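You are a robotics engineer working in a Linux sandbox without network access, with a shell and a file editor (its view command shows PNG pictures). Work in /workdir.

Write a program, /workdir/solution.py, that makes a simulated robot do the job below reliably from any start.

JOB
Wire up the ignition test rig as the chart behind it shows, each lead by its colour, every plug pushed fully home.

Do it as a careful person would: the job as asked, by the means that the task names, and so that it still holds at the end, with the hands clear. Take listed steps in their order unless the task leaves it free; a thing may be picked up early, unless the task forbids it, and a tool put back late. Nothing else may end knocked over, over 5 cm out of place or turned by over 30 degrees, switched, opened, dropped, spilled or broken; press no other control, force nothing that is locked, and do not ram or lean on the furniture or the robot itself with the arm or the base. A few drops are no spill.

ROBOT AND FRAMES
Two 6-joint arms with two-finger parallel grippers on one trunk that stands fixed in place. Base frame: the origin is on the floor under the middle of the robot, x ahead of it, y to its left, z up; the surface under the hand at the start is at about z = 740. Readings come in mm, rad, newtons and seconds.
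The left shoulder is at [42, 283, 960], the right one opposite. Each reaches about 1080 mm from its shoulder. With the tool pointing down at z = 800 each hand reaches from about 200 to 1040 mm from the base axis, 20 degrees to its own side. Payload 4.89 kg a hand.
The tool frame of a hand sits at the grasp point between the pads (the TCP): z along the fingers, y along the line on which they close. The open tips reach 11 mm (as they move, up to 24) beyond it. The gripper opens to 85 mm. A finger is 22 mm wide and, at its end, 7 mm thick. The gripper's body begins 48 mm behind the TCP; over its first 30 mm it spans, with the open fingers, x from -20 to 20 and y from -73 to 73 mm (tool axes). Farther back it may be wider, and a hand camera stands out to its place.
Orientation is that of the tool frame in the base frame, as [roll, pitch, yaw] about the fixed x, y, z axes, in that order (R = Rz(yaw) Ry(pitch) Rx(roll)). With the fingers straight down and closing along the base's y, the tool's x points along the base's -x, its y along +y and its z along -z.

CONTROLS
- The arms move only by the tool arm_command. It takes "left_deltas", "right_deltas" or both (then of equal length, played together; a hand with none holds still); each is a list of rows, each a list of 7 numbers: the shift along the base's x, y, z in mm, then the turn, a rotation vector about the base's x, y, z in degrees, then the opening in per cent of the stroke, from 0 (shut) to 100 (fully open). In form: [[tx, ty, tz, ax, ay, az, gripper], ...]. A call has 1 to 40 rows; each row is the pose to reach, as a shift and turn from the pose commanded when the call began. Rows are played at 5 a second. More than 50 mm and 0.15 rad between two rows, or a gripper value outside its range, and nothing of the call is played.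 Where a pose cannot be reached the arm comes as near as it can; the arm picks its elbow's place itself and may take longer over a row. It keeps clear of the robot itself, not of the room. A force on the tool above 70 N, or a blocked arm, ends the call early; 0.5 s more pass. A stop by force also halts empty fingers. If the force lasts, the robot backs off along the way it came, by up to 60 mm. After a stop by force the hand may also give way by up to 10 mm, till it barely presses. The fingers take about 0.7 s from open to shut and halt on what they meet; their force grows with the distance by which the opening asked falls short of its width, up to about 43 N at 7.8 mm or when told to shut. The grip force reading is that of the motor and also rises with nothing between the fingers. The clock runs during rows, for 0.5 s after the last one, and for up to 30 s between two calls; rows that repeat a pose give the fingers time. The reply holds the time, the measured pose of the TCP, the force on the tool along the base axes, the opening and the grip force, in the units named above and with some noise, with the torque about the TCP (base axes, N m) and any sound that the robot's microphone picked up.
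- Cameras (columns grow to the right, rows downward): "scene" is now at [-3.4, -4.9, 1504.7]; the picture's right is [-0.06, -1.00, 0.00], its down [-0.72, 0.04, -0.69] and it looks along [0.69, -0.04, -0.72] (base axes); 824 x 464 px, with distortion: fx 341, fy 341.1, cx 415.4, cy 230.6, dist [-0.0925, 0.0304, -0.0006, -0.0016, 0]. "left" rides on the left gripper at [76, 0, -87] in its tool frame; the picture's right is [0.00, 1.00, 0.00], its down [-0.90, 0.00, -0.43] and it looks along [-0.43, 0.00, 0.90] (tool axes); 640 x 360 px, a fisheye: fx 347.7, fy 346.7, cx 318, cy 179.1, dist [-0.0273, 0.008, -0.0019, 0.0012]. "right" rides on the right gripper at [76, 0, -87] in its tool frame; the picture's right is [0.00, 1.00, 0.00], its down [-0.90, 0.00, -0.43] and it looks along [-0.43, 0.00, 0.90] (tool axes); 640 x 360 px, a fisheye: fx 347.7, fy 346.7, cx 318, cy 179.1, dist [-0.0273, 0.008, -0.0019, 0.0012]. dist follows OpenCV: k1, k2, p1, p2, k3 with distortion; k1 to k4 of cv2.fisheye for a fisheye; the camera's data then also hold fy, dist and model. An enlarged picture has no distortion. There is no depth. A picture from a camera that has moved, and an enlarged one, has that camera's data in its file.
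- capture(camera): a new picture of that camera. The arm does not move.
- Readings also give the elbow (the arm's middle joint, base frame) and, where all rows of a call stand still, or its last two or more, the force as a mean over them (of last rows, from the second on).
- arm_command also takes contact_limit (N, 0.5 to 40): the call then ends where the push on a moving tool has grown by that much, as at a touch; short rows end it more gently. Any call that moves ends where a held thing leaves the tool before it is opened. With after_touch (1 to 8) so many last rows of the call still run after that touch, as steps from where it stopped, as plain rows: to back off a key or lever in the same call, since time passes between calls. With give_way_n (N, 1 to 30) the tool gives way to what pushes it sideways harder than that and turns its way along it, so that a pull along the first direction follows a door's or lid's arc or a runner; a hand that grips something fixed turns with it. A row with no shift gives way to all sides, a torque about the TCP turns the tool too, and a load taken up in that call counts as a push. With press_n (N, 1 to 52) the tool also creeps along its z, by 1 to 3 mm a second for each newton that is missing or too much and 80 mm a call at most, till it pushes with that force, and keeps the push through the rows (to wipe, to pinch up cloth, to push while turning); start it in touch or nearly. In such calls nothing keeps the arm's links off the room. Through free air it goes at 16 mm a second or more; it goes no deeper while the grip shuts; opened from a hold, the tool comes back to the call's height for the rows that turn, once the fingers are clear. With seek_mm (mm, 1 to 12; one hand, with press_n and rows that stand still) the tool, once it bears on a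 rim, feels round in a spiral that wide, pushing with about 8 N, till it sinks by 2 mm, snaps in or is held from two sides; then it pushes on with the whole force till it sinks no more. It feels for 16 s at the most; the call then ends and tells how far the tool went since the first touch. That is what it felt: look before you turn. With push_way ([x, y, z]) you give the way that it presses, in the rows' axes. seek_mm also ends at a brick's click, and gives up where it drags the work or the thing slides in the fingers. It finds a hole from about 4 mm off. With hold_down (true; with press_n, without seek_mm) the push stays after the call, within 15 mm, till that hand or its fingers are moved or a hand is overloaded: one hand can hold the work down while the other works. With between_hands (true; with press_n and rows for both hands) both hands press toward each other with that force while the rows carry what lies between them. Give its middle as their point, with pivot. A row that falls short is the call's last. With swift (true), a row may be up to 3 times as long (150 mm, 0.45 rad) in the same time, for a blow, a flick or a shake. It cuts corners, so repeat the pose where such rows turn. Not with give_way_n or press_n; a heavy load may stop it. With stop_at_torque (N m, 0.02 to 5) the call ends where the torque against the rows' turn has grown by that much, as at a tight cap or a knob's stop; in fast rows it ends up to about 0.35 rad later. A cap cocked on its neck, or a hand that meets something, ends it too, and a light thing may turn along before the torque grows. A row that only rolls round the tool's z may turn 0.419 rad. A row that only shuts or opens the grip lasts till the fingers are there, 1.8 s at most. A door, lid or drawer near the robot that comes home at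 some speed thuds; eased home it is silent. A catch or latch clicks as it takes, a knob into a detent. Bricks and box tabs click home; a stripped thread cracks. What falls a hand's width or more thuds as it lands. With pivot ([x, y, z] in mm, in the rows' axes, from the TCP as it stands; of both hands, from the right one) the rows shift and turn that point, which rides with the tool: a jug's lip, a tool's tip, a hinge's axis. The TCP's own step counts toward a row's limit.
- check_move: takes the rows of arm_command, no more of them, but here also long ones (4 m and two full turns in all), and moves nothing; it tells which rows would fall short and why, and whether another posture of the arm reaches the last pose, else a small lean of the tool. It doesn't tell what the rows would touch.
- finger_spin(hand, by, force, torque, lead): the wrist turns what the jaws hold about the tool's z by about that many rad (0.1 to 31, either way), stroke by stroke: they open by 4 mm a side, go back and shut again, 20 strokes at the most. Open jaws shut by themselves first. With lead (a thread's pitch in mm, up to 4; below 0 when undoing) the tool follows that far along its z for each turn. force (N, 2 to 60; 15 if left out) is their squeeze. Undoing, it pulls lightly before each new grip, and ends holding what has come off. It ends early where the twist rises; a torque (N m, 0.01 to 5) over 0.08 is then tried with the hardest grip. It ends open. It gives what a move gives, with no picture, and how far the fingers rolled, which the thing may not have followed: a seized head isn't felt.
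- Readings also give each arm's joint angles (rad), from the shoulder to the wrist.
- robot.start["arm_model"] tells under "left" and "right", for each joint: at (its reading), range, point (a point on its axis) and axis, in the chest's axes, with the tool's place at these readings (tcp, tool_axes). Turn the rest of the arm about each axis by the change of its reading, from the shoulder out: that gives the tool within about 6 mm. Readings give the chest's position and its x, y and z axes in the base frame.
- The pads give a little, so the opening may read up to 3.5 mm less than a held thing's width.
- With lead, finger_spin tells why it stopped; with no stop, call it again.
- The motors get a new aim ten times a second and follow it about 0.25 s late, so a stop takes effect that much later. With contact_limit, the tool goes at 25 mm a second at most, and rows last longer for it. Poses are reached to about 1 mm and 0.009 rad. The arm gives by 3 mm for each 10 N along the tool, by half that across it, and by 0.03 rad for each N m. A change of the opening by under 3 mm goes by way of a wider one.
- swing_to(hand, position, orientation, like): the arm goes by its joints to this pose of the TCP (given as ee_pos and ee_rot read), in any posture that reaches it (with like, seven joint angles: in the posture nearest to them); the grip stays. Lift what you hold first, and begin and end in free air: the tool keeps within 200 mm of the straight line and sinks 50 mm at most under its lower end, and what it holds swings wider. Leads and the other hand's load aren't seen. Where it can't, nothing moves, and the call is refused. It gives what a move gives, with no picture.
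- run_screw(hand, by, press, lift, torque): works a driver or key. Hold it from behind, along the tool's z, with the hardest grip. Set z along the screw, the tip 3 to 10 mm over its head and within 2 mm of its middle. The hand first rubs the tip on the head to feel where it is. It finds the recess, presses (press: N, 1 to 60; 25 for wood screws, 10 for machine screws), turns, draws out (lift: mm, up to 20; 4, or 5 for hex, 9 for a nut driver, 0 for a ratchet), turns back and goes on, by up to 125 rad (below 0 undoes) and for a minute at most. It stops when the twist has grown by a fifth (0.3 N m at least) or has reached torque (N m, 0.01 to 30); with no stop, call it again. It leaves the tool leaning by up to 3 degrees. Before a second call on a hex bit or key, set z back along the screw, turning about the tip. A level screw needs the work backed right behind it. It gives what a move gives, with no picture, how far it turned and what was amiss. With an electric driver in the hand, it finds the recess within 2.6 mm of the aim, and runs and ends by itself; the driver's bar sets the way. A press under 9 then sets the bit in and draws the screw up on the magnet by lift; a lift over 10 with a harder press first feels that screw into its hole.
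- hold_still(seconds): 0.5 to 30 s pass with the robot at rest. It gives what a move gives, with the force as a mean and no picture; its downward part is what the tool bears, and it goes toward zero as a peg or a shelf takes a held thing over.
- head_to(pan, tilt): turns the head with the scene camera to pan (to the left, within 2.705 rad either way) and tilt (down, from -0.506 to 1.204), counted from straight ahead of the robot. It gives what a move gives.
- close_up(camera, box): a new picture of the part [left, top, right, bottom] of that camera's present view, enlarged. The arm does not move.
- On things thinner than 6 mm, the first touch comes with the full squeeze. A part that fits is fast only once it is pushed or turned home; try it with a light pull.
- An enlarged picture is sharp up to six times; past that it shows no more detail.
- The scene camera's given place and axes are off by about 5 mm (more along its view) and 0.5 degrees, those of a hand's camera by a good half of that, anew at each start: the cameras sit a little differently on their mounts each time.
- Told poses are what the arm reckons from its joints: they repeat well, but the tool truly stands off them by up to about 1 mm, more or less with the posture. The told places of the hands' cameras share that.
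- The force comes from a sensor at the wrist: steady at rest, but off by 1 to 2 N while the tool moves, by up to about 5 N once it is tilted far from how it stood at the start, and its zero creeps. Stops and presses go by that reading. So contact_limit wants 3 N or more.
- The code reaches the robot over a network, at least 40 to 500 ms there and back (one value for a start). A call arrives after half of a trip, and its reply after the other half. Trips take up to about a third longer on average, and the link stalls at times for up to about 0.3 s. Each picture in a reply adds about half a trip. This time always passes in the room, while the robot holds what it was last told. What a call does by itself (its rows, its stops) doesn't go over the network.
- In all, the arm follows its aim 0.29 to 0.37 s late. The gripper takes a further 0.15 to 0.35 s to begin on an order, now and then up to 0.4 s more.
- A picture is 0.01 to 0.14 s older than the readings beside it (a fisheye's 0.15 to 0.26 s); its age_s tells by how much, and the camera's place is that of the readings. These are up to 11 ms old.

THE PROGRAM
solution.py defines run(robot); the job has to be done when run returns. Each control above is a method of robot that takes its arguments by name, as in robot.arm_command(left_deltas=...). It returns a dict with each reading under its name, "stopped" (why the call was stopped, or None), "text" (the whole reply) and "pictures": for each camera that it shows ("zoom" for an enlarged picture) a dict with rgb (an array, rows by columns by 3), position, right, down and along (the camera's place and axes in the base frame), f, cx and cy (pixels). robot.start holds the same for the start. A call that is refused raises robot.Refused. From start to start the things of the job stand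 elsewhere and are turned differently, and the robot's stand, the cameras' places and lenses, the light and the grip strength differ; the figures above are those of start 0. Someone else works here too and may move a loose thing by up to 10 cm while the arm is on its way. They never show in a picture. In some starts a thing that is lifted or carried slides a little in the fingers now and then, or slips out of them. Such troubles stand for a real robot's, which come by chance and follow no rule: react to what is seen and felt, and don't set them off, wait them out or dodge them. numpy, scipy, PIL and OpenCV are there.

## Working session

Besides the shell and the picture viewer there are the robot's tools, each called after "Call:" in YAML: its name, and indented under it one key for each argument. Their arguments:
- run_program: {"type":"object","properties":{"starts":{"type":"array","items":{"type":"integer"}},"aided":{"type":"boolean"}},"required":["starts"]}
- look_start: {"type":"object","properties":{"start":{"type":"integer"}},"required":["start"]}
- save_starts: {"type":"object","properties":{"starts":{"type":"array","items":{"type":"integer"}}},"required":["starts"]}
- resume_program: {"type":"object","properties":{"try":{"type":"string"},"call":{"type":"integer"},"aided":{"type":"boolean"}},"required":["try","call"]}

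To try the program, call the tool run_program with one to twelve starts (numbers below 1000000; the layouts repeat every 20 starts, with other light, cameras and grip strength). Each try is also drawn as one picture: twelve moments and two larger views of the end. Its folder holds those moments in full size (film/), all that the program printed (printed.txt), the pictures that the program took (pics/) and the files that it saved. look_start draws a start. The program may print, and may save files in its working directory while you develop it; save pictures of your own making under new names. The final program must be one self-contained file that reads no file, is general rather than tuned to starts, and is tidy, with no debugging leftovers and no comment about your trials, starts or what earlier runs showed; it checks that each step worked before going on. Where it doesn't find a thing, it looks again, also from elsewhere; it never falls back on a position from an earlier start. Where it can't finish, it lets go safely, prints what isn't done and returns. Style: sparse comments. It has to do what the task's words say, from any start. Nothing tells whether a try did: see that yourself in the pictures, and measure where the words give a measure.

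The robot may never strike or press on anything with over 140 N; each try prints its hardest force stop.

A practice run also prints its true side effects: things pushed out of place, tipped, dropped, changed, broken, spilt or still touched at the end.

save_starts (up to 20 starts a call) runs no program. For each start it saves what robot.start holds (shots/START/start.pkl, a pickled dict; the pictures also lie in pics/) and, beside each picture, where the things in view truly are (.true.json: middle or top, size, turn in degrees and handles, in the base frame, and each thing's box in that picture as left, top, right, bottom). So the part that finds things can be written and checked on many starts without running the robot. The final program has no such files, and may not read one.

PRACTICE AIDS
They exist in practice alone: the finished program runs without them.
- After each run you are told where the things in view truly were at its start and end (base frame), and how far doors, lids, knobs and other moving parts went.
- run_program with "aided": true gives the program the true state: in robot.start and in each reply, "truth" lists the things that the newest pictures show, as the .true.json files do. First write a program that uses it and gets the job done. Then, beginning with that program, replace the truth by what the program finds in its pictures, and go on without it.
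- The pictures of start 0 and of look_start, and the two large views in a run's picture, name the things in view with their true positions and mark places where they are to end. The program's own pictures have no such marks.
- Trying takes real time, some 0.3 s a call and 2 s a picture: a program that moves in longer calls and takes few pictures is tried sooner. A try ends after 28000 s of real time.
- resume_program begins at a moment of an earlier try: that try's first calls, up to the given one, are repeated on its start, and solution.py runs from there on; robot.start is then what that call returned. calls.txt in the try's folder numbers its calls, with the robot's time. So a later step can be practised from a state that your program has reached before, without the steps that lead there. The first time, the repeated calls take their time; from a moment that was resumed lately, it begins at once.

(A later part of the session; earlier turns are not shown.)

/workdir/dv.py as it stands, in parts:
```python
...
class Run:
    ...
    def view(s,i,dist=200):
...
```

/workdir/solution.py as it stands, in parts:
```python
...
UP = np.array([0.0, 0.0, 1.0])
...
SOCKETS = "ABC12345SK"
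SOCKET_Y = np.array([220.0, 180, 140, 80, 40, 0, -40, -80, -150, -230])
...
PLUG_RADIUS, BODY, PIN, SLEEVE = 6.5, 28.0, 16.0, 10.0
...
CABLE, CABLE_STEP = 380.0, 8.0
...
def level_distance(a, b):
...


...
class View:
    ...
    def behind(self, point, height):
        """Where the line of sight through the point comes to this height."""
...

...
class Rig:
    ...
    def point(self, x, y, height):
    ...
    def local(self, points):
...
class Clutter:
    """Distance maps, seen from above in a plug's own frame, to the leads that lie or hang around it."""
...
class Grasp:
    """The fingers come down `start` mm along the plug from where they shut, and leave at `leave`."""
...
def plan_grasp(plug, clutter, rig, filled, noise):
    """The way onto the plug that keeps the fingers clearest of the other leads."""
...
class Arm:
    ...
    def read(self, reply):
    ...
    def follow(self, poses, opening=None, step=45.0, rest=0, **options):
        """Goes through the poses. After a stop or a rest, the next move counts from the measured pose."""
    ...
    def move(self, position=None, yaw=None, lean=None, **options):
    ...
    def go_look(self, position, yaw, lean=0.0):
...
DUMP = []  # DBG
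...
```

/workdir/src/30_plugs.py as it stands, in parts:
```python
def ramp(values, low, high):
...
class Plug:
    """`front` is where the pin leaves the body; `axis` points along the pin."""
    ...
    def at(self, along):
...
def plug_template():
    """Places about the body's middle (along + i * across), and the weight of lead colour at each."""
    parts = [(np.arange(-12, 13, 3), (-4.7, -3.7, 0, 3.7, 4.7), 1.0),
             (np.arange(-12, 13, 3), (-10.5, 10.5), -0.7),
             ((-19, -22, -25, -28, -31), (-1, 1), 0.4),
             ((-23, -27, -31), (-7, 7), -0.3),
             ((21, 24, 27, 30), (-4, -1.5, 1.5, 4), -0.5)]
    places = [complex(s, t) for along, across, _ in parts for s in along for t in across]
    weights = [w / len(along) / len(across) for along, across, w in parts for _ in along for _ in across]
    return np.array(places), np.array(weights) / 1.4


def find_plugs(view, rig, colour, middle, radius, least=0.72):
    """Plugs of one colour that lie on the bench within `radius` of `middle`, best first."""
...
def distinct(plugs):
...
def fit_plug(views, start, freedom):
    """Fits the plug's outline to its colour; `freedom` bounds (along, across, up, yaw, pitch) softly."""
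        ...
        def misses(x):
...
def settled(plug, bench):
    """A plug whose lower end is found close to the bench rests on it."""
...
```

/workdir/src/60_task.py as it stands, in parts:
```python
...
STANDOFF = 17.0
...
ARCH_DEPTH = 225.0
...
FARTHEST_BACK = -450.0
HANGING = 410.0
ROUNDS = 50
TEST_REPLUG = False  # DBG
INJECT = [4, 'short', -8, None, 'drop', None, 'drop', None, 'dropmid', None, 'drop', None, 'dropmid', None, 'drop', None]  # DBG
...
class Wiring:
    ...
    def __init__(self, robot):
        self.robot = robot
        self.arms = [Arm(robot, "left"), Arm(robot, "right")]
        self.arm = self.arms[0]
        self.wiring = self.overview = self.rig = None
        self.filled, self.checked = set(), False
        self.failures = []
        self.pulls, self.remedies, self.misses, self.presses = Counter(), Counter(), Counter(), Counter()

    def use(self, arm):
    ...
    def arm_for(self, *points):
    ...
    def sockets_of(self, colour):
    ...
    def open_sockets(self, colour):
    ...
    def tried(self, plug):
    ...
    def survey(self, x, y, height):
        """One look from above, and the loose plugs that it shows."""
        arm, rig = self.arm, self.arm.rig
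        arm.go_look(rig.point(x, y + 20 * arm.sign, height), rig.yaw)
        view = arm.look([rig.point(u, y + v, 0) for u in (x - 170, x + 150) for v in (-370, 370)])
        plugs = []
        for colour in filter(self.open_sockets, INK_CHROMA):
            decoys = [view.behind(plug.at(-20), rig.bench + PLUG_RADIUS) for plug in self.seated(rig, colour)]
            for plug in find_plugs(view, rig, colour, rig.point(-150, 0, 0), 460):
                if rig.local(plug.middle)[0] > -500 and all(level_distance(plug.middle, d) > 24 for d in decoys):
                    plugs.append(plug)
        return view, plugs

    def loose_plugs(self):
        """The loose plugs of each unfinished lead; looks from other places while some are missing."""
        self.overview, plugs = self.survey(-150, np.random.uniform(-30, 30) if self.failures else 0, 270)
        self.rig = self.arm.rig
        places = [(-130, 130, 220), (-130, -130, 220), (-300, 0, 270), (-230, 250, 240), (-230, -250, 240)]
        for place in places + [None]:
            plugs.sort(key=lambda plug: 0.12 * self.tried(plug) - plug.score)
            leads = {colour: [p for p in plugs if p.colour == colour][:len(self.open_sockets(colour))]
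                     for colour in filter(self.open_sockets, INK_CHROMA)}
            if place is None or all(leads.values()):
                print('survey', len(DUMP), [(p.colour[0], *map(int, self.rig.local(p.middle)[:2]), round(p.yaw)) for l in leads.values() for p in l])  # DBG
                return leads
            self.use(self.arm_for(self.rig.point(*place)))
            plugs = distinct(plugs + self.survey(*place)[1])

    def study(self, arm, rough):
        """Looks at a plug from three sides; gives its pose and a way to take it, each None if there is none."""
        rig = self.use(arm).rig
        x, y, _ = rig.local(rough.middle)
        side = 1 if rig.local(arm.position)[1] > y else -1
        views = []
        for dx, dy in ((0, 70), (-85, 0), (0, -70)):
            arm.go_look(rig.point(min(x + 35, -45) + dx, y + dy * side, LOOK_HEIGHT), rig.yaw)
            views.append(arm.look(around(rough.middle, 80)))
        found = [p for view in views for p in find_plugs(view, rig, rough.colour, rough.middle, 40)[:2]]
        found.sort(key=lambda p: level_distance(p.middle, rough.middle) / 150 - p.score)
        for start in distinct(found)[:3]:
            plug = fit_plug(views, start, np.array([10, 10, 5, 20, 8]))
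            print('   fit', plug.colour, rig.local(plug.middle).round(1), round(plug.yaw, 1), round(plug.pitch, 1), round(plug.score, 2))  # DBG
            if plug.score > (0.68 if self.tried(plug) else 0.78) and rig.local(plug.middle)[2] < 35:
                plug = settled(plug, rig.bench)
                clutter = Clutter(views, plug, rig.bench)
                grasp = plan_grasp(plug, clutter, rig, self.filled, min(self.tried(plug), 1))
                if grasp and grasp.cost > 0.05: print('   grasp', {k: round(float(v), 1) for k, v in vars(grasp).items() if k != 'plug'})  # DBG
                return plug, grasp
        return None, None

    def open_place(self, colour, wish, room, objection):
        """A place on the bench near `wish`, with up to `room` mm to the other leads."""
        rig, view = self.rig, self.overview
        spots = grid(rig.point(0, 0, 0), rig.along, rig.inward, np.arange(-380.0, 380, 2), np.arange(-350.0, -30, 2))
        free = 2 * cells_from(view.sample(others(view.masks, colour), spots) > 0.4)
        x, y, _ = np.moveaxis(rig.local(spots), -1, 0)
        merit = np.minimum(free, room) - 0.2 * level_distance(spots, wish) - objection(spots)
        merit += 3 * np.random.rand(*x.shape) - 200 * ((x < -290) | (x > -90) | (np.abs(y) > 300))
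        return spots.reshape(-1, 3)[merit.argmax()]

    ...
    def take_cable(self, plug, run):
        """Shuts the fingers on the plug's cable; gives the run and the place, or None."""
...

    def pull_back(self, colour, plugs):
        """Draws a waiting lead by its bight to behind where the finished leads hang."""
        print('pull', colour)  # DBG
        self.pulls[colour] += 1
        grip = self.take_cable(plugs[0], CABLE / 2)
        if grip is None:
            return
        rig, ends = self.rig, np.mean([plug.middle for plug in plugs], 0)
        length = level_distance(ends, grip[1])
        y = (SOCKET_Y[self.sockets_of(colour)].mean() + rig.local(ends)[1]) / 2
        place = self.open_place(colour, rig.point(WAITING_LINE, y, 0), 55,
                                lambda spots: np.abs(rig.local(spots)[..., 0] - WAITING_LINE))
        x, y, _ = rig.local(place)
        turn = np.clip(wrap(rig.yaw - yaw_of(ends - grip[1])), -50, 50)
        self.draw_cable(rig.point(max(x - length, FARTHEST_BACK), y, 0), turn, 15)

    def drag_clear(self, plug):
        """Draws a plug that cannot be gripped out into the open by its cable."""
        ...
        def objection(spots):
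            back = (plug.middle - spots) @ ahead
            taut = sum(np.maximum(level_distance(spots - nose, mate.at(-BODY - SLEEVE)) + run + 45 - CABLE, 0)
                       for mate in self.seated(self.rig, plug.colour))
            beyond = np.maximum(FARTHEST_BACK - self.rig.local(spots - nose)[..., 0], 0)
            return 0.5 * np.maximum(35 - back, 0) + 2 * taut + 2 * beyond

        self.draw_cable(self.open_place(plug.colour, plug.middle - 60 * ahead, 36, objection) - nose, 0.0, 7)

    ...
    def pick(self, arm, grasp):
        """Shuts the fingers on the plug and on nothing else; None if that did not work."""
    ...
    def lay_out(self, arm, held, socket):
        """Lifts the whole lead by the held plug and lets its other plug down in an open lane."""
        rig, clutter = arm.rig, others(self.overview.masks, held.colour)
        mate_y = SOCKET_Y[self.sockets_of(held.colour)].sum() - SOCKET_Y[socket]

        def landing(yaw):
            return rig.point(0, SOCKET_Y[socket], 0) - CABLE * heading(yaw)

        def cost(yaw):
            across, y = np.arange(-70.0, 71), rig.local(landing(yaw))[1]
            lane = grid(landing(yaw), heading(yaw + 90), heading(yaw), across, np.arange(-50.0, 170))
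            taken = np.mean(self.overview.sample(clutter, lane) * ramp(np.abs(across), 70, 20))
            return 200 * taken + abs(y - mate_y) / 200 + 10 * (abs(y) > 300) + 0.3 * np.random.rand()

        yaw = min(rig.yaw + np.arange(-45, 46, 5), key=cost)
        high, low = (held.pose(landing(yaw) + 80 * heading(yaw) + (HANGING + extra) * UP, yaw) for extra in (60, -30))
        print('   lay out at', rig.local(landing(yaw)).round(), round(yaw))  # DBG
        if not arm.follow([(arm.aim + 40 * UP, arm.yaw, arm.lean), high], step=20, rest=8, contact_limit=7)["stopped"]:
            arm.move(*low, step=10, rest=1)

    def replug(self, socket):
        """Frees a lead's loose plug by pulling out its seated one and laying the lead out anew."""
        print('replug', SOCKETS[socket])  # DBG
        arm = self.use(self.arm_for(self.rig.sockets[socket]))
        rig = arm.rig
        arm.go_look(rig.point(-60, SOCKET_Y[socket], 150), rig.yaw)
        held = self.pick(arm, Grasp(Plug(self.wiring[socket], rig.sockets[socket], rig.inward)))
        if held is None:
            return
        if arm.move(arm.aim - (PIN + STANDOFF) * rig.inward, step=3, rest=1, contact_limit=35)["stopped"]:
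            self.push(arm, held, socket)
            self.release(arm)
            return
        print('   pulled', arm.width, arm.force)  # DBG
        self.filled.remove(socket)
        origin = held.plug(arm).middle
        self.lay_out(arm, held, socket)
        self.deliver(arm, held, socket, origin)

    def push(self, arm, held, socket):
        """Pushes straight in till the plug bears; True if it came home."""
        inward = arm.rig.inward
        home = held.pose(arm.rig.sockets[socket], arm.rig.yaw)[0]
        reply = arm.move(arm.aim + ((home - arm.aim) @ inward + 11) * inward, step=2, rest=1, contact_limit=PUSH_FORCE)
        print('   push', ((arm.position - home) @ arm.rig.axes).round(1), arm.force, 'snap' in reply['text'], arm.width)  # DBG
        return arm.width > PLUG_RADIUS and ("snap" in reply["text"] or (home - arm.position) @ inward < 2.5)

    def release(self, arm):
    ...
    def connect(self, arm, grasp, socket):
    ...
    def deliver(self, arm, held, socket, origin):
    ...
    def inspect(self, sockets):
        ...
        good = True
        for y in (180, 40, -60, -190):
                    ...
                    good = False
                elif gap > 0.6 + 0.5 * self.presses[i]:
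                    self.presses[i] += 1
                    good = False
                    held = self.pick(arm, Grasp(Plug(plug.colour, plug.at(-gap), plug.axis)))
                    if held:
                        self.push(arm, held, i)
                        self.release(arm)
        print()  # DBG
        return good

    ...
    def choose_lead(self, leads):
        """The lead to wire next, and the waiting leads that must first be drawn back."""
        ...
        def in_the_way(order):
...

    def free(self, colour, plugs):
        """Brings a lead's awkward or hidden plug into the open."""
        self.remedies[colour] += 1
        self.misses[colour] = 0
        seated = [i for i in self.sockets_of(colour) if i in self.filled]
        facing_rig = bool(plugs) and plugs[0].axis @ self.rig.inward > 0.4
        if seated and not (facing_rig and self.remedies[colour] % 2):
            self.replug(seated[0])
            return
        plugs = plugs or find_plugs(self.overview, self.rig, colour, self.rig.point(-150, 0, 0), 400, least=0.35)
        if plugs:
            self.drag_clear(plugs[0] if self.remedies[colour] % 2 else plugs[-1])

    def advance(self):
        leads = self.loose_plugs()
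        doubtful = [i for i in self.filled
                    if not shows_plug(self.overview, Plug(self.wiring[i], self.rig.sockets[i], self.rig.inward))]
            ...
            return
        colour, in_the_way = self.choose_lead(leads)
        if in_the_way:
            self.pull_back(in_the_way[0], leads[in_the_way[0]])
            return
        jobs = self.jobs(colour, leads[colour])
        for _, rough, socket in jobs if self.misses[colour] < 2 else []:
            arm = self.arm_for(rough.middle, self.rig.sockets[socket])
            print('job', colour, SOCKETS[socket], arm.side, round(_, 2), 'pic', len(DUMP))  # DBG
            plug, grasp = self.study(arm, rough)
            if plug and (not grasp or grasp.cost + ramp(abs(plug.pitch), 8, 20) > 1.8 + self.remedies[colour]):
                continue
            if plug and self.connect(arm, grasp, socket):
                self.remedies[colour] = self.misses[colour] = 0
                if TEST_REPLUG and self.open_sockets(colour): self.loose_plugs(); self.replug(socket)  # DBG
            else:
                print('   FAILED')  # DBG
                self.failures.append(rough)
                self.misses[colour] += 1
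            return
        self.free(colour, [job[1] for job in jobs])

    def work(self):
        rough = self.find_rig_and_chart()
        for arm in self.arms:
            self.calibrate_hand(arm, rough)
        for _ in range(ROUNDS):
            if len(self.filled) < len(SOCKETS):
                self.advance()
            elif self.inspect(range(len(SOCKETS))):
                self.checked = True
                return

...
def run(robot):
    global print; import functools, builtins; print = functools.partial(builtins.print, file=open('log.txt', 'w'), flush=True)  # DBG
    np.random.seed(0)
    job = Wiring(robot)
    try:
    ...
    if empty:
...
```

```bash
cd /workdir && cat src/20_rig.py src/25_chart.py src/40_grasp.py src/50_arm.py
```

```text
class Rig:
    """Frame of the socket row: origin in socket 3, x into the sockets, y along the row."""

    def __init__(self, origin, yaw, roll=0.0):
        self.origin, self.yaw, self.roll = np.array(origin, float), yaw, roll
        self.axes = Rotation.from_euler("ZX", [yaw, roll], degrees=True).as_matrix()
        self.inward, self.along = self.axes[:, 0], self.axes[:, 1]
        self.sockets = self.origin + SOCKET_Y[:, None] * self.along
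        self.bench = self.origin[2] - SOCKET_HEIGHT

    def point(self, x, y, height):
        return self.origin + x * self.inward + y * self.along + (height - SOCKET_HEIGHT) * UP

    def local(self, points):
        return (points - self.origin) @ self.axes + SOCKET_HEIGHT * UP


def find_rings(view, rig, half_width, half_height, step, least):
    """Socket rings on the rig's face, as points on that face, best first."""
    us, vs = np.arange(-half_width, half_width, step), np.arange(-half_height, half_height, step)
    face = grid(rig.origin, rig.along, UP, us, vs)
    image = view.sample(view.rgb.min(2).astype(np.float32), face)
    half = int(10.0 / step)
    radius = step * np.hypot(*np.mgrid[-half:half + 1, -half:half + 1])
    edge = max(step, 0.6)
    ring = np.clip((RING_OUTER - radius) / edge + 0.5, 0, 1) * np.clip((radius - RING_INNER) / edge + 0.5, 0, 1)
    score = cv2.matchTemplate(image, ring.astype(np.float32), cv2.TM_CCOEFF_NORMED)
    score = np.pad(np.nan_to_num(score), half)
    peaks = (score == cv2.dilate(score, np.ones((half, half)))) & (score > least) & view.sees(face, 2)
    found = []
    for row, col in sorted(np.argwhere(peaks), key=lambda p: -score[tuple(p)])[:30]:
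        patch = image[row - half:row + half + 1, col - half:col + half + 1]
        if patch.std() < 6 or not view.sees(face[[row - half, row + half], [col - half, col + half]]).all():
            continue
        du, dv = (0.5 * (a - c) / min(a - 2 * b + c, -1e-6)
                  for a, b, c in (score[row, col - 1:col + 2], score[row - 1:row + 2, col]))
        found.append(face[row, col] + step * (du * rig.along + dv * UP))
    return np.array(found).reshape(-1, 3)


def find_rig(view, guess, half_width, half_height, needed):
    """Fits the uneven row of sockets to the rings in one picture."""
    level = view.behind(find_rings(view, guess, half_width, half_height, 0.8, 0.55), guess.origin[2])
    spots = level[:, 0] + 1j * level[:, 1]
    best, best_score = None, needed - 1
    for a, b in itertools.permutations(spots, 2):
        for i, j in itertools.combinations(range(len(SOCKETS)), 2):
            pitch = (a - b) / (SOCKET_Y[i] - SOCKET_Y[j])
            if j - i < 3 or abs(abs(pitch) - 1) > 0.08 or pitch.imag < 0.8:
                continue
            gaps = np.abs((a + (SOCKET_Y - SOCKET_Y[i]) * pitch)[:, None] - spots)
            hit = gaps.min(1) < 3.0
            score = hit.sum() - gaps.min(1)[hit].mean() / 3.0
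            if score > best_score:
                best, best_score = (SOCKET_Y[hit], spots[gaps.argmin(1)[hit]]), score
    if best is None:
        return None
    pitch, origin = np.polyfit(*best, 1)
    origin = np.array([origin.real, origin.imag, guess.origin[2]])
    return Rig(view.position + (origin - view.position) / abs(pitch), np.degrees(np.angle(pitch)) - 90)


def sight_sockets(view, rig, reach=12.0):
    """Pixels of the free sockets that the picture shows, by socket index."""
    rings = find_rings(view, rig, 260, 26, 0.3, 0.8)
    seen = {}
    for ring in rings:
        gaps = np.linalg.norm(rig.sockets - ring, axis=1)
        if gaps.min() < reach:
            seen.setdefault(int(gaps.argmin()), view.project(ring))
    return seen


def calibrate(pictures, rig):
    """Solves for the hand camera's true mount and the rig's pose together."""
    state = np.r_[np.zeros(6), rig.origin, rig.yaw, 0.0]
    for reach in (14.0, 4.0):
        sightings = [(p, sight_sockets(View(p, state[:6]), rig, reach)) for p in pictures]
        sightings = [(p, seen) for p, seen in sightings if len(seen) >= 2]
        if len(sightings) < 4:
            return None

        def misses(x):
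            sockets = Rig(x[6:9], *x[9:]).sockets
            parts = [(View(p, x[:6]).project(sockets[list(seen)]) - list(seen.values())).ravel()
                     for p, seen in sightings]
            return np.concatenate(parts + [x[:3] / 20, x[3:6] / 2, x[10:]])

        fit = least_squares(misses, state, loss="soft_l1", f_scale=0.5, x_scale="jac")
        state = fit.x
        rig = Rig(state[6:9], *state[9:])
    print('calib', len(sightings), sum(len(s) for _, s in sightings), state.round(2).tolist(), np.abs(fit.fun).mean().round(2))  # DBG
    return (state[:6], rig) if np.median(np.abs(fit.fun)) < 1.0 else None


CHART_BOXES = [(241, 116, (90, 120, 140)), (101, -102, (50, 50, 55)),
               (-117, -182, (180, 60, 55)), (-197, -262, (135, 135, 140))]
INK_CHROMA = {"red": (1.2, 0.0), "green": (-0.9, -0.6), "blue": (-0.55, 0.65), "yellow": (0.2, -1.4), "white": (0, 0)}


def read_chart(view, rig):
    """The colour of the line that leaves each terminal on the chart, or None if it is unclear."""
    sheet = grid(rig.point(130, 0, 330), -rig.along, -unit(UP + 0.2 * rig.inward),
                 np.arange(-340.0, 340), np.arange(-130.0, 130))
    image = view.sample(view.rgb, sheet, 128)
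    matches = []
    for scale in np.arange(0.64, 0.8, 0.01):
        header = np.full((int(93 * scale), int(540 * scale), 3), 225, np.uint8)
        for left, right, colour in CHART_BOXES:
            header[int(8 * scale):int(85 * scale), int((260 - left) * scale):int((260 - right) * scale)] = colour
        _, score, _, corner = cv2.minMaxLoc(cv2.matchTemplate(image, header, cv2.TM_CCOEFF_NORMED))
        matches.append((score, scale, corner))
    score, scale, (left, top) = max(matches)
    row = top + int(85 * scale)
    strip = chroma(image)[row + 4:row + 9]
    if score < 0.45 or len(strip) < 5:
        return None
    strip = strip.mean(0) - np.median(strip[:, left:left + int(540 * scale)], (0, 1))
    inks = np.linalg.norm(strip[:, None] - np.array(list(INK_CHROMA.values())), axis=2).argmin(1)
    wiring = []
    for y in SOCKET_Y:
        column = left + int((260 - y) * scale)
        counts = np.bincount(inks[max(column - 9, 0):column + 10], minlength=5)[:4]
        wiring.append(list(INK_CHROMA)[counts.argmax()] if counts.max() >= 2 else "white")
    print('chart', round(score, 2), round(scale, 2), wiring)  # DBG
    return wiring if all(wiring.count(colour) == 2 for colour in INK_CHROMA) else None


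GRIP_BEHIND = 17.5
TIP_CLEARANCE = 1.1
PAD_HALF, PAD_THICK = 11.0, 7.0
OPENING = 24.0
CELL = 1.5


def cells_from(mask):
    """Each cell's distance from the mask, specks left out."""
    _, parts, stats, _ = cv2.connectedComponentsWithStats(np.uint8(mask))
    solid = mask & (stats[parts, cv2.CC_STAT_AREA] >= 8)
    return cv2.distanceTransform(np.uint8(~solid), cv2.DIST_L2, 5).clip(0, 50)


class Clutter:
    """Distance maps, seen from above in a plug's own frame, to the leads that lie or hang around it."""

    def __init__(self, views, plug, bench):
        self.along, self.across = np.arange(-96, 66, CELL), np.arange(-45, 45, CELL)
        forward, side = heading(plug.yaw), heading(plug.yaw + 90)
        base = np.r_[plug.at(-GRIP_BEHIND)[:2], bench]
        heights = np.arange(2.0, 56, 2)
        cells = grid(base, side, forward, self.across, self.along) + heights[:, None, None, None] * UP
        labels = {c: np.array([v.sample(v.masks[c], cells) > 0.4 for v in views]) for c in INK_CHROMA}
        unseen = np.array([v.sample(v.blind, cells, 1.0) > 0.5 for v in views])
        covered = np.all(np.any(list(labels.values()), 0) | unseen, 0)
        solid = {c: (covered & (seen.sum(0) >= 2)).any(0) for c, seen in labels.items()}
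        own = solid.pop(plug.colour)
        own[np.ix_((self.along > -24) & (self.along < 40), np.abs(self.across) < 10.5)] = False
        foreign = np.any(list(solid.values()), 0)
        foreign |= own & (self.along >= 40)[:, None]
        foreign[np.ix_((self.along > 16) & (self.along < 36), np.abs(self.across) < 3.5)] = False
        self.own, self.foreign = CELL * cells_from(own), CELL * cells_from(foreign)

    def room(self, distances, places):
        where = [(places.real - self.along[0]) / CELL, (places.imag - self.across[0]) / CELL]
        return map_coordinates(distances, where, order=1, mode="nearest")


def rectangle(along, across):
    steps = [np.linspace(low, high, int((high - low) / CELL) + 2) for low, high in (along, across)]
    return (steps[0][:, None] + 1j * steps[1]).ravel()


def grip_pose(plug, bench, lean):
    """TCP place that puts the pads' tips round the plug's body, just clear of the bench."""
    point = plug.at(-GRIP_BEHIND)
    lowest = max(bench, min(point[2] - PLUG_RADIUS - 1.0, bench + 40))
    tips = lowest + TIP_CLEARANCE + PAD_HALF * abs(np.sin(np.radians(lean)))
    fingers = tool_axes(plug.yaw, lean)[:, 2]
    return point + fingers * ((tips - point[2]) / fingers[2] - FINGER_REACH)


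def hits_rig(rig, filled, position, yaw, lean, opening):
    """Whether the hand, lowered to this pose, would meet the rig or a plug that is in it."""
    axes, half = tool_axes(yaw, lean), opening / 2
    sections = [(11, half + 7, 24), (11, half + 14, 8), (20, half + 22, -25), (20, 45, -48), (14, 66, -45),
                (42, 20, -78), (20, 66, -78), (100, 25, -70)]
    hull = np.array([(i * x, j * y, z) for x, y, z in sections for i in (-1, 1) for j in (-1, 1)])
    hull = hull[hull[:, 0] > -50]
    x, y, height = rig.local(position + hull @ axes.T).T
    if np.any((np.abs(y) < 275) & (((x > -14) & (height < 14)) | ((x > -3) & (height < 94)) | ((x > 0) & (height < 140)))):
        return True
    stubs = np.array([rig.sockets[i] - d * rig.inward for i in filled for d in (8, 18, 28, 34)]).reshape(-1, 3)
    inside = np.abs((stubs - position) @ axes)
    return bool(np.any((inside[:, 0] < PAD_HALF + 6) & (inside[:, 1] < half + 25)))


class Grasp:
    """The fingers come down `start` mm along the plug from where they shut, and leave at `leave`."""

    def __init__(self, plug, cost=0.0, start=0, shift=0, turn=0, opening=OPENING, lean=6):
        self.plug, self.cost = plug, cost
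        self.start, self.shift, self.turn, self.opening, self.lean = start, shift, turn, opening, lean
        self.leave = start
        self.yaw = plug.yaw + turn

    def place(self, bench, along=0.0):
        plug = self.plug
        return grip_pose(plug, bench, self.lean) + along * heading(plug.yaw) + self.shift * heading(plug.yaw + 90)


def plan_grasp(plug, clutter, rig, filled, noise):
    """The way onto the plug that keeps the fingers clearest of the other leads."""
    options = []
    shapes = [(OPENING, 0, 0), (19, 0, 0), (22, 2, 0), (22, -2, 0), (23, 0, 12), (23, 0, -12)]
    for (opening, shift, turn), start in itertools.product(shapes, range(-64, 50, 4)):
        if start and turn:
            continue
        half, spin = opening / 2, np.exp(1j * np.radians(turn))
        ends = (-PAD_HALF - 1, PAD_HALF)
        span = complex(start, shift) + spin * rectangle(ends, (-half - PAD_THICK, half + PAD_THICK))
        pad = rectangle(ends, (half, half + PAD_THICK))
        pads = complex(start, shift) + spin * np.r_[pad, pad.conj()]
        rooms = np.r_[clutter.room(clutter.foreign, span), clutter.room(clutter.own, pads) + 0.5]
        cost = 3 * ramp(rooms.min(), 4.0, 0.0) + 12 * np.mean(rooms < 1) + noise * np.random.rand()
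        cost += 0.4 * bool(start) + 0.012 * abs(start) + 0.2 * (start < 0) + 0.03 * abs(turn) + 0.03 * (OPENING - opening)
        options.append((cost, start, shift, turn, opening))
    options = [(option[0] + extra, *option[1:], lean) for option in options for lean, extra in ((6, 0), (16, 0.8))]
    for option in sorted(options):
        grasp = Grasp(plug, *option)
        if not any(hits_rig(rig, filled, grasp.place(rig.bench, s), grasp.yaw, grasp.lean, grasp.opening)
                   for s in (0, grasp.start)):
            nose = grasp.start + rectangle((PAD_HALF, GRIP_BEHIND + PIN), (-7, 7))
            if clutter.room(clutter.foreign, nose).min() < 1:
                grasp.leave = min(grasp.start, 0) - 28
            return grasp
    return None


LOOK_HEIGHT = 100.0


def pixel_box(picture, points):
    """The box of a camera's raw frame that holds these points."""
    view = View(picture)
    local = (np.array(points) - view.position) @ view.axes
    matrix = np.array([[view.f, 0, view.centre[0]], [0, picture.get("fy", view.f), view.centre[1]], [0, 0, 1]])
    dist = np.array(picture.get("dist", np.zeros(5)), float)
    if picture.get("model") == "fisheye":
        pixels = cv2.fisheye.projectPoints(local[None], np.zeros(3), np.zeros(3), matrix, dist)[0][0]
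    else:
        pixels = cv2.projectPoints(local, np.zeros(3), np.zeros(3), matrix, dist)[0][:, 0]
    size = np.array(view.rgb.shape[1::-1])
    low = np.clip(pixels.min(0), 0, size - 40)
    high = np.clip(pixels.max(0), low + 40, size)
    return [int(v) for v in (*low, *high)]


class Arm:
    """One arm with its camera. A pose is (TCP place, yaw, lean), as in tool_axes."""

    def __init__(self, robot, side):
        self.robot, self.side = robot, side
        self.sign = 1 if side == "left" else -1
        self.shoulder = np.array(robot.start["arm_model"][side]["point"][0]) + robot.start["chest position"]
        self.mount, self.rig, self.tint = np.zeros(6), None, None
        self.yaw, self.parked = 0.0, False
        self.read(robot.start)
        self.take_aim()
        self.opening = min(self.width, STROKE)
        self.lens = robot.start["pictures"][side]
        camera = View(self.lens)
        self.lens_axes = self.axes.T @ camera.axes
        self.lens_offset = self.axes.T @ (camera.position - self.position)

    def read(self, reply):
        self.position = np.array(reply[f"{self.side}_ee_pos"], float)
        self.axes = Rotation.from_euler("xyz", reply[f"{self.side}_ee_rot"]).as_matrix()
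        self.width = reply[f"{self.side}_grip_width"]
        self.force = np.array(reply.get(f"{self.side}_mean force", reply[f"{self.side}_wrist_force"]), float)  # DBG

    def take_aim(self):
        """Takes the measured pose as the commanded one."""
        self.aim, self.aim_axes = self.position, self.axes
        self.yaw += wrap(yaw_of(self.axes[:, 1]) - 90 - self.yaw)
        self.lean = np.degrees(np.arcsin(-self.axes[2, 0]))

    def stretch(self, position):
        return np.linalg.norm((position - self.shoulder)[:2])

    def within_reach(self, position, yaw, lean):
        wrist = position - 242 * tool_axes(yaw, lean)[:, 2] - self.shoulder
        limit = np.hypot(np.sqrt(805 ** 2 - wrist[2] ** 2) + 100, 127)
        return position - np.r_[unit(wrist[:2]), 0] * max(np.linalg.norm(wrist[:2]) - limit, 0)

    def wrist_yaw(self, position, yaw):
        """This heading, counted the way round that the last joint allows."""
        middle = yaw_of(position - self.shoulder) + self.sign * np.degrees(np.arcsin(127 / self.stretch(position)))
        return middle + np.clip(wrap(yaw - middle), -172, 172)

    def rows(self, poses, opening, step):
        rows, start = [], np.r_[self.aim, self.yaw, self.lean]
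        for position, yaw, lean in poses:
            end = np.r_[position, yaw, lean]
            count = max(1, np.linalg.norm((end - start)[:3]) / step, np.linalg.norm((end - start)[3:]) / 7.5)
            for pose in np.linspace(start, end, int(np.ceil(count)) + 1)[1:]:
                turn = Rotation.from_matrix(tool_axes(*pose[3:]) @ self.aim_axes.T).as_rotvec(degrees=True)
                rows.append([*map(float, pose[:3] - self.aim), *map(float, turn), float(100 * opening / STROKE)])
            start = end
        return rows

    def follow(self, poses, opening=None, step=45.0, rest=0, **options):
        """Goes through the poses. After a stop or a rest, the next move counts from the measured pose."""
        opening = self.opening if opening is None else opening
        rows = self.rows(poses, opening, step)
        if len(rows) + rest > 40:
            position, yaw, lean = poses[0]
            first = poses[:1] if len(poses) > 1 else [((self.aim + position) / 2, (self.yaw + yaw) / 2, lean)]
            reply = self.follow(first, opening, step, **options)
            return reply if reply["stopped"] else self.follow(poses[1:] or poses, opening, step, rest, **options)
        reply = self.robot.arm_command(**{f"{self.side}_deltas": rows + rows[-1:] * rest}, **options)
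        self.read(reply)
        self.parked, self.opening = False, opening
        self.aim, self.yaw, self.lean = poses[-1]
        self.aim_axes = tool_axes(self.yaw, self.lean)
        if reply["stopped"] and options.get('contact_limit') != 19: print('   stop:', reply["stopped"][:24], reply["stopped"][30:75], self.rig and self.rig.local(self.position).round(1), self.force)  # DBG
        if not reply["stopped"] and np.linalg.norm(self.aim - self.position) > 2.5: print('   off aim', (self.aim - self.position).round(1), self.force)  # DBG
        if reply["stopped"] or rest:
            self.take_aim()
        return reply

    def move(self, position=None, yaw=None, lean=None, **options):
        pose = (self.aim if position is None else position, self.yaw if yaw is None else yaw,
                self.lean if lean is None else lean)
        return self.follow([pose], **options)

    def seek(self, way):
        """Presses the held pin along `way` and feels round for the hole."""
        reply = self.robot.arm_command(**{f"{self.side}_deltas": [[0.0] * 7] * 3},
                                       press_n=13, seek_mm=5, push_way=[float(v) for v in way])
        self.read(reply)
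        self.take_aim()
        print('   seek', reply['text'][:400].replace('\n', ' '), self.rig.local(self.position).round(1))  # DBG

    def go_look(self, position, yaw, lean=0.0):
        self.move(self.within_reach(position, yaw, lean), yaw, lean, opening=STROKE, rest=1)

    def rise(self, height, **options):
        self.move(np.r_[self.aim[:2], max(self.aim[2], self.rig.bench + height)], **options)

    def let_go(self, opening=OPENING):
        self.move(opening=opening, rest=1)
        self.rise(LOOK_HEIGHT, step=20)

    def park(self):
        if not self.parked:
            self.move(np.array([480.0, 440.0 * self.sign, BENCH_GUESS + 310]), 0.0, 0.0)
            self.parked = True

    def picture(self, points):
        """An enlarged picture of the hand camera that takes in these points."""
        axes = self.axes @ self.lens_axes
        now = dict(self.lens, position=self.position + self.axes @ self.lens_offset,
                   right=axes[:, 0], down=axes[:, 1], along=axes[:, 2])
        return self.robot.close_up(camera=self.side, box=pixel_box(now, points))["pictures"]["zoom"]

    def look(self, points):
        """The picture with its lead colours marked, and with the fingers blanked out."""
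        view = View(self.picture(points), self.mount)
        view.blind = np.zeros(view.rgb.shape[:2], np.float32)
        tip = FINGER_REACH + 1.0 - 12.0 * (self.width / STROKE) ** 3
        for side in (-1, 1):
            pad = np.array([(x, side * (self.width / 2 + y), z) for x in (-12, 12.5) for y in (1.0, 10) for z in (-45, tip)])
            pixels = view.project(self.position + pad @ self.axes.T).clip(-5000, 5000)
            cv2.fillConvexPoly(view.blind, cv2.convexHull(pixels.astype(np.int32)), 1.0)
        distance = np.linalg.norm(np.mean(points, 0) - view.position)
        view.masks = {c: mask * (1 - view.blind) for c, mask in lead_masks(view, self.tint, distance).items()}
        self.dump(view)  # DBG
        return view

    def dump(self, view):  # DBG
        DUMP.append(dict(mount=self.mount, tint=self.tint, p=self.position, R=self.axes, w=self.width, side=self.side, cam={k: v for k, v in view.picture.items() if k != 'rgb'}, rig=(self.rig.origin, self.rig.yaw, self.rig.roll)))  # DBG


DUMP = []  # DBG
```

```bash
cd /workdir && cp -r src src_v5a && python3 - <<'EOF'
import re
p='src/30_plugs.py'; s=open(p).read()
s=s.replace("((21, 24, 27, 30), (-4, -1.5, 1.5, 4), -0.5)]","((21, 23, 25, 27), (-7.5, -4.5, -1.5, 1.5, 4.5, 7.5), -0.95)]")
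open(p,'w').write(s)

p='src/60_task.py'; s=open(p).read()
def rep(a,b):
    global s
    assert s.count(a)==1,(s.count(a),a)
    s=s.replace(a,b)

rep("ROUNDS = 50","ROUNDS = 64")
rep("""        self.failures = []
""","""        self.failures, self.phantoms = [], []
""")
rep("""            decoys = [view.behind(plug.at(-20), rig.bench + PLUG_RADIUS) for plug in self.seated(rig, colour)]
""","""            decoys = [view.behind(plug.at(-20), rig.bench + PLUG_RADIUS) for plug in self.seated(rig, colour)]
            decoys += [plug.middle for plug in self.phantoms if plug.colour == colour]
""")
rep("""        self.overview, plugs = self.survey(-150, np.random.uniform(-30, 30) if self.failures else 0, 270)
""","""        self.overview, plugs = self.survey(-150, np.random.uniform(-30, 30) * bool(self.failures + self.phantoms), 270)
""")
rep("""            plugs.sort(key=lambda plug: 0.12 * self.tried(plug) - plug.score)
""","""            plugs.sort(key=lambda plug: 0.05 * self.tried(plug) - plug.score)
""")
a=s.index("        found = [p for view in views for p in find_plugs(view, rig, rough.colour")
b=s.index("    def open_place(")
s=s[:a]+'''        found = [p for view in views for p in find_plugs(view, rig, rough.colour, rough.middle, 40)[:2]]
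        fits = [fit_plug(views, start, np.array([10, 10, 5, 20, 8])) for start in distinct(found)[:3]]
        for plug in fits: print('   fit', plug.colour, rig.local(plug.middle).round(1), round(plug.yaw, 1), round(plug.pitch, 1), round(plug.score, 2))  # DBG
        fits = [p for p in fits if p.score > 0.7 and rig.local(p.middle)[2] < 35]
        if not fits:
            return None, None
        plug = settled(max(fits, key=lambda p: p.score - level_distance(p.middle, rough.middle) / 150), rig.bench)
        grasp = plan_grasp(plug, Clutter(views, plug, rig.bench), rig, self.filled, min(self.tried(plug), 1))
        if grasp and grasp.cost > 0.05: print('   grasp', {k: round(float(v), 1) for k, v in vars(grasp).items() if k != 'plug'})  # DBG
        return plug, grasp

'''+s[b:]

rep('''    def pull_back(self, colour, plugs):
        """Draws a waiting lead by its bight to behind where the finished leads hang."""
        print('pull', colour)  # DBG
        self.pulls[colour] += 1
        grip = self.take_cable(plugs[0], CABLE / 2)
''','''    def pull_back(self, colour, plugs, run=CABLE / 2):
        """Draws a waiting lead by its bight to behind where the finished leads hang."""
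        print('pull', colour)  # DBG
        self.pulls[colour] += 1
        grip = self.take_cable(plugs[0], run)
''')
rep('''            beyond = np.maximum(FARTHEST_BACK - self.rig.local(spots - nose)[..., 0], 0)
            return 0.5 * np.maximum(35 - back, 0) + 2 * taut + 2 * beyond
''','''            beyond = np.maximum(FARTHEST_BACK - self.rig.local(spots - nose)[..., 0], 0)
            under = np.maximum(self.rig.local(spots)[..., 0] - max(self.rig.local(plug.middle)[0], -ARCH_DEPTH), 0)
            return 0.5 * np.maximum(35 - back, 0) + 2 * taut + 2 * beyond + under * (len(self.filled) > 1)
''')
rep('''        if not arm.follow([(arm.aim + 40 * UP, arm.yaw, arm.lean), high], step=20, rest=8, contact_limit=7)["stopped"]:
''','''        way = [(arm.aim + 40 * UP, arm.yaw, arm.lean), high, (high[0], yaw, -45.0), high]
        if not arm.follow(way, step=20, rest=8, contact_limit=7)["stopped"]:
''')
a=s.index("    def replug(self, socket):")
b=s.index("    def push(self")
s=s[:a]+'''    def reseat(self, socket, gap=0.0, pull=True):
        """Grips a plug in its socket and presses it home; with `pull`, draws it out and puts it in anew."""
        print('reseat', SOCKETS[socket], gap, pull)  # DBG
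        arm = self.use(self.arm_for(self.rig.sockets[socket]))
        rig = arm.rig
        arm.go_look(rig.point(-60, SOCKET_Y[socket], 150), rig.yaw)
        held = self.pick(arm, Grasp(Plug(self.wiring[socket], rig.sockets[socket] - gap * rig.inward, rig.inward)))
        if held is None:
            return
        if not pull or arm.move(arm.aim - (PIN + STANDOFF) * rig.inward, step=3, rest=1, contact_limit=35)["stopped"]:
            self.push(arm, held, socket)
            self.release(arm)
            return
        print('   pulled', arm.width, arm.force)  # DBG
        self.filled.remove(socket)
        origin = held.plug(arm).middle
        if not self.seated(rig, held.colour):
            self.lay_out(arm, held, socket)
        self.deliver(arm, held, socket, origin)

'''+s[b:]
rep('''                elif gap > 0.6 + 0.5 * self.presses[i]:
                    self.presses[i] += 1
                    good = False
                    held = self.pick(arm, Grasp(Plug(plug.colour, plug.at(-gap), plug.axis)))
                    if held:
                        self.push(arm, held, i)
                        self.release(arm)
''','''                elif gap > 0.6 + 0.3 * min(self.presses[i], 2):
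                    self.presses[i] += 1
                    self.reseat(i, gap, pull=self.presses[i] % 3 == 0)
                    good = False
''')
a=s.index("    def free(self, colour, plugs):")
b=s.index("    def advance(self):")
s=s[:a]+'''    def free(self, colour, plugs):
        """Brings a lead's awkward or hidden plug into the open."""
        self.remedies[colour] += 1
        self.misses[colour] = 0
        odd = self.remedies[colour] % 2
        seated = [i for i in self.sockets_of(colour) if i in self.filled]
        if seated and not (odd and plugs and plugs[0].axis @ self.rig.inward > 0.4):
            self.reseat(seated[0])
        elif plugs and self.remedies[colour] % 3 or seated:
            self.drag_clear(plugs[0] if odd else plugs[-1])
        else:
            plugs = plugs or find_plugs(self.overview, self.rig, colour, self.rig.point(-150, 0, 0), 400, least=0.35)
            if plugs:
                self.pull_back(colour, plugs[:1], np.random.uniform(60, CABLE / 2))

'''+s[b:]
a=s.index("        colour, in_the_way = self.choose_lead(leads)")
b=s.index("    def work(self):")
s=s[:a]+'''        colour, in_the_way = self.choose_lead(leads)
        if in_the_way:
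            self.pull_back(in_the_way[0], leads[in_the_way[0]])
            return
        jobs = self.jobs(colour, leads[colour])
        for _, rough, socket in jobs if self.misses[colour] < 2 else []:
            arm = self.arm_for(rough.middle, self.rig.sockets[socket])
            print('job', colour, SOCKETS[socket], arm.side, round(_, 2), 'pic', len(DUMP))  # DBG
            plug, grasp = self.study(arm, rough)
            if plug is None:
                print('   PHANTOM')  # DBG
                self.phantoms.append(rough)
                return
            if grasp and grasp.cost + ramp(abs(plug.pitch), 8, 20) <= 1.8 + self.remedies[colour]:
                if self.connect(arm, grasp, socket):
                    self.remedies[colour] = self.misses[colour] = 0
                    if TEST_REPLUG and self.open_sockets(colour): self.loose_plugs(); self.reseat(socket)  # DBG
                else:
                    print('   FAILED')  # DBG
                    self.failures.append(rough)
                    self.misses[colour] += 1
                break
        else:
            self.free(colour, [job[1] for job in jobs])
        self.phantoms.clear()

'''+s[b:]
open(p,'w').write(s)
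EOF
cat src/*.py > solution.py && python3 -c "import solution" && cat chk.sh
```

```text
for d in runs/$1_start*; do echo "== $d pulls $(grep -c '^pull' $d/log.txt) surveys $(grep -c '^survey' $d/log.txt) $(tail -1 $d/printed.txt | cut -c1-60)"; grep -E "drag|replug|lay out|FAILED|lay down|seek|refit|width|off aim|stop:|Stopped|INJ" $d/log.txt | grep -v "stop: stopped in row 1[01]" | sed 's/the force on the tool changed by as much as/F/; s/stopped in //; s/time_s.*//' | cut -c1-100; done
```

```bash
cd /workdir && python3 - <<'EOF'
p='src/60_task.py'; s=open(p).read()
def rep(a,b):
    global s
    assert s.count(a)==1,(s.count(a),a)
    s=s.replace(a,b)
rep("ROUNDS = 64","ROUNDS = 80")
rep("""                self.advance()
            elif self.inspect""","""                self.advance()
            elif max(self.presses.values(), default=0) > 7:
                return
            elif self.inspect""")
rep("""    np.random.seed(0)
""","""    global TEST_REPLUG; TEST_REPLUG = bool(INJECT) and int(robot.start['left_ee_pos'][0]) % 3 == 0  # DBG
    if TEST_REPLUG: INJECT[:] = []; print('INJ replug')  # DBG
    np.random.seed(0)
""")
open(p,'w').write(s)
EOF
sed -i 's/drag|replug|lay out/drag|reseat|PHANTOM|lay out/' chk.sh; cat src/*.py > solution.py && python3 -c "import solution"
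```

```text
(no output)
```

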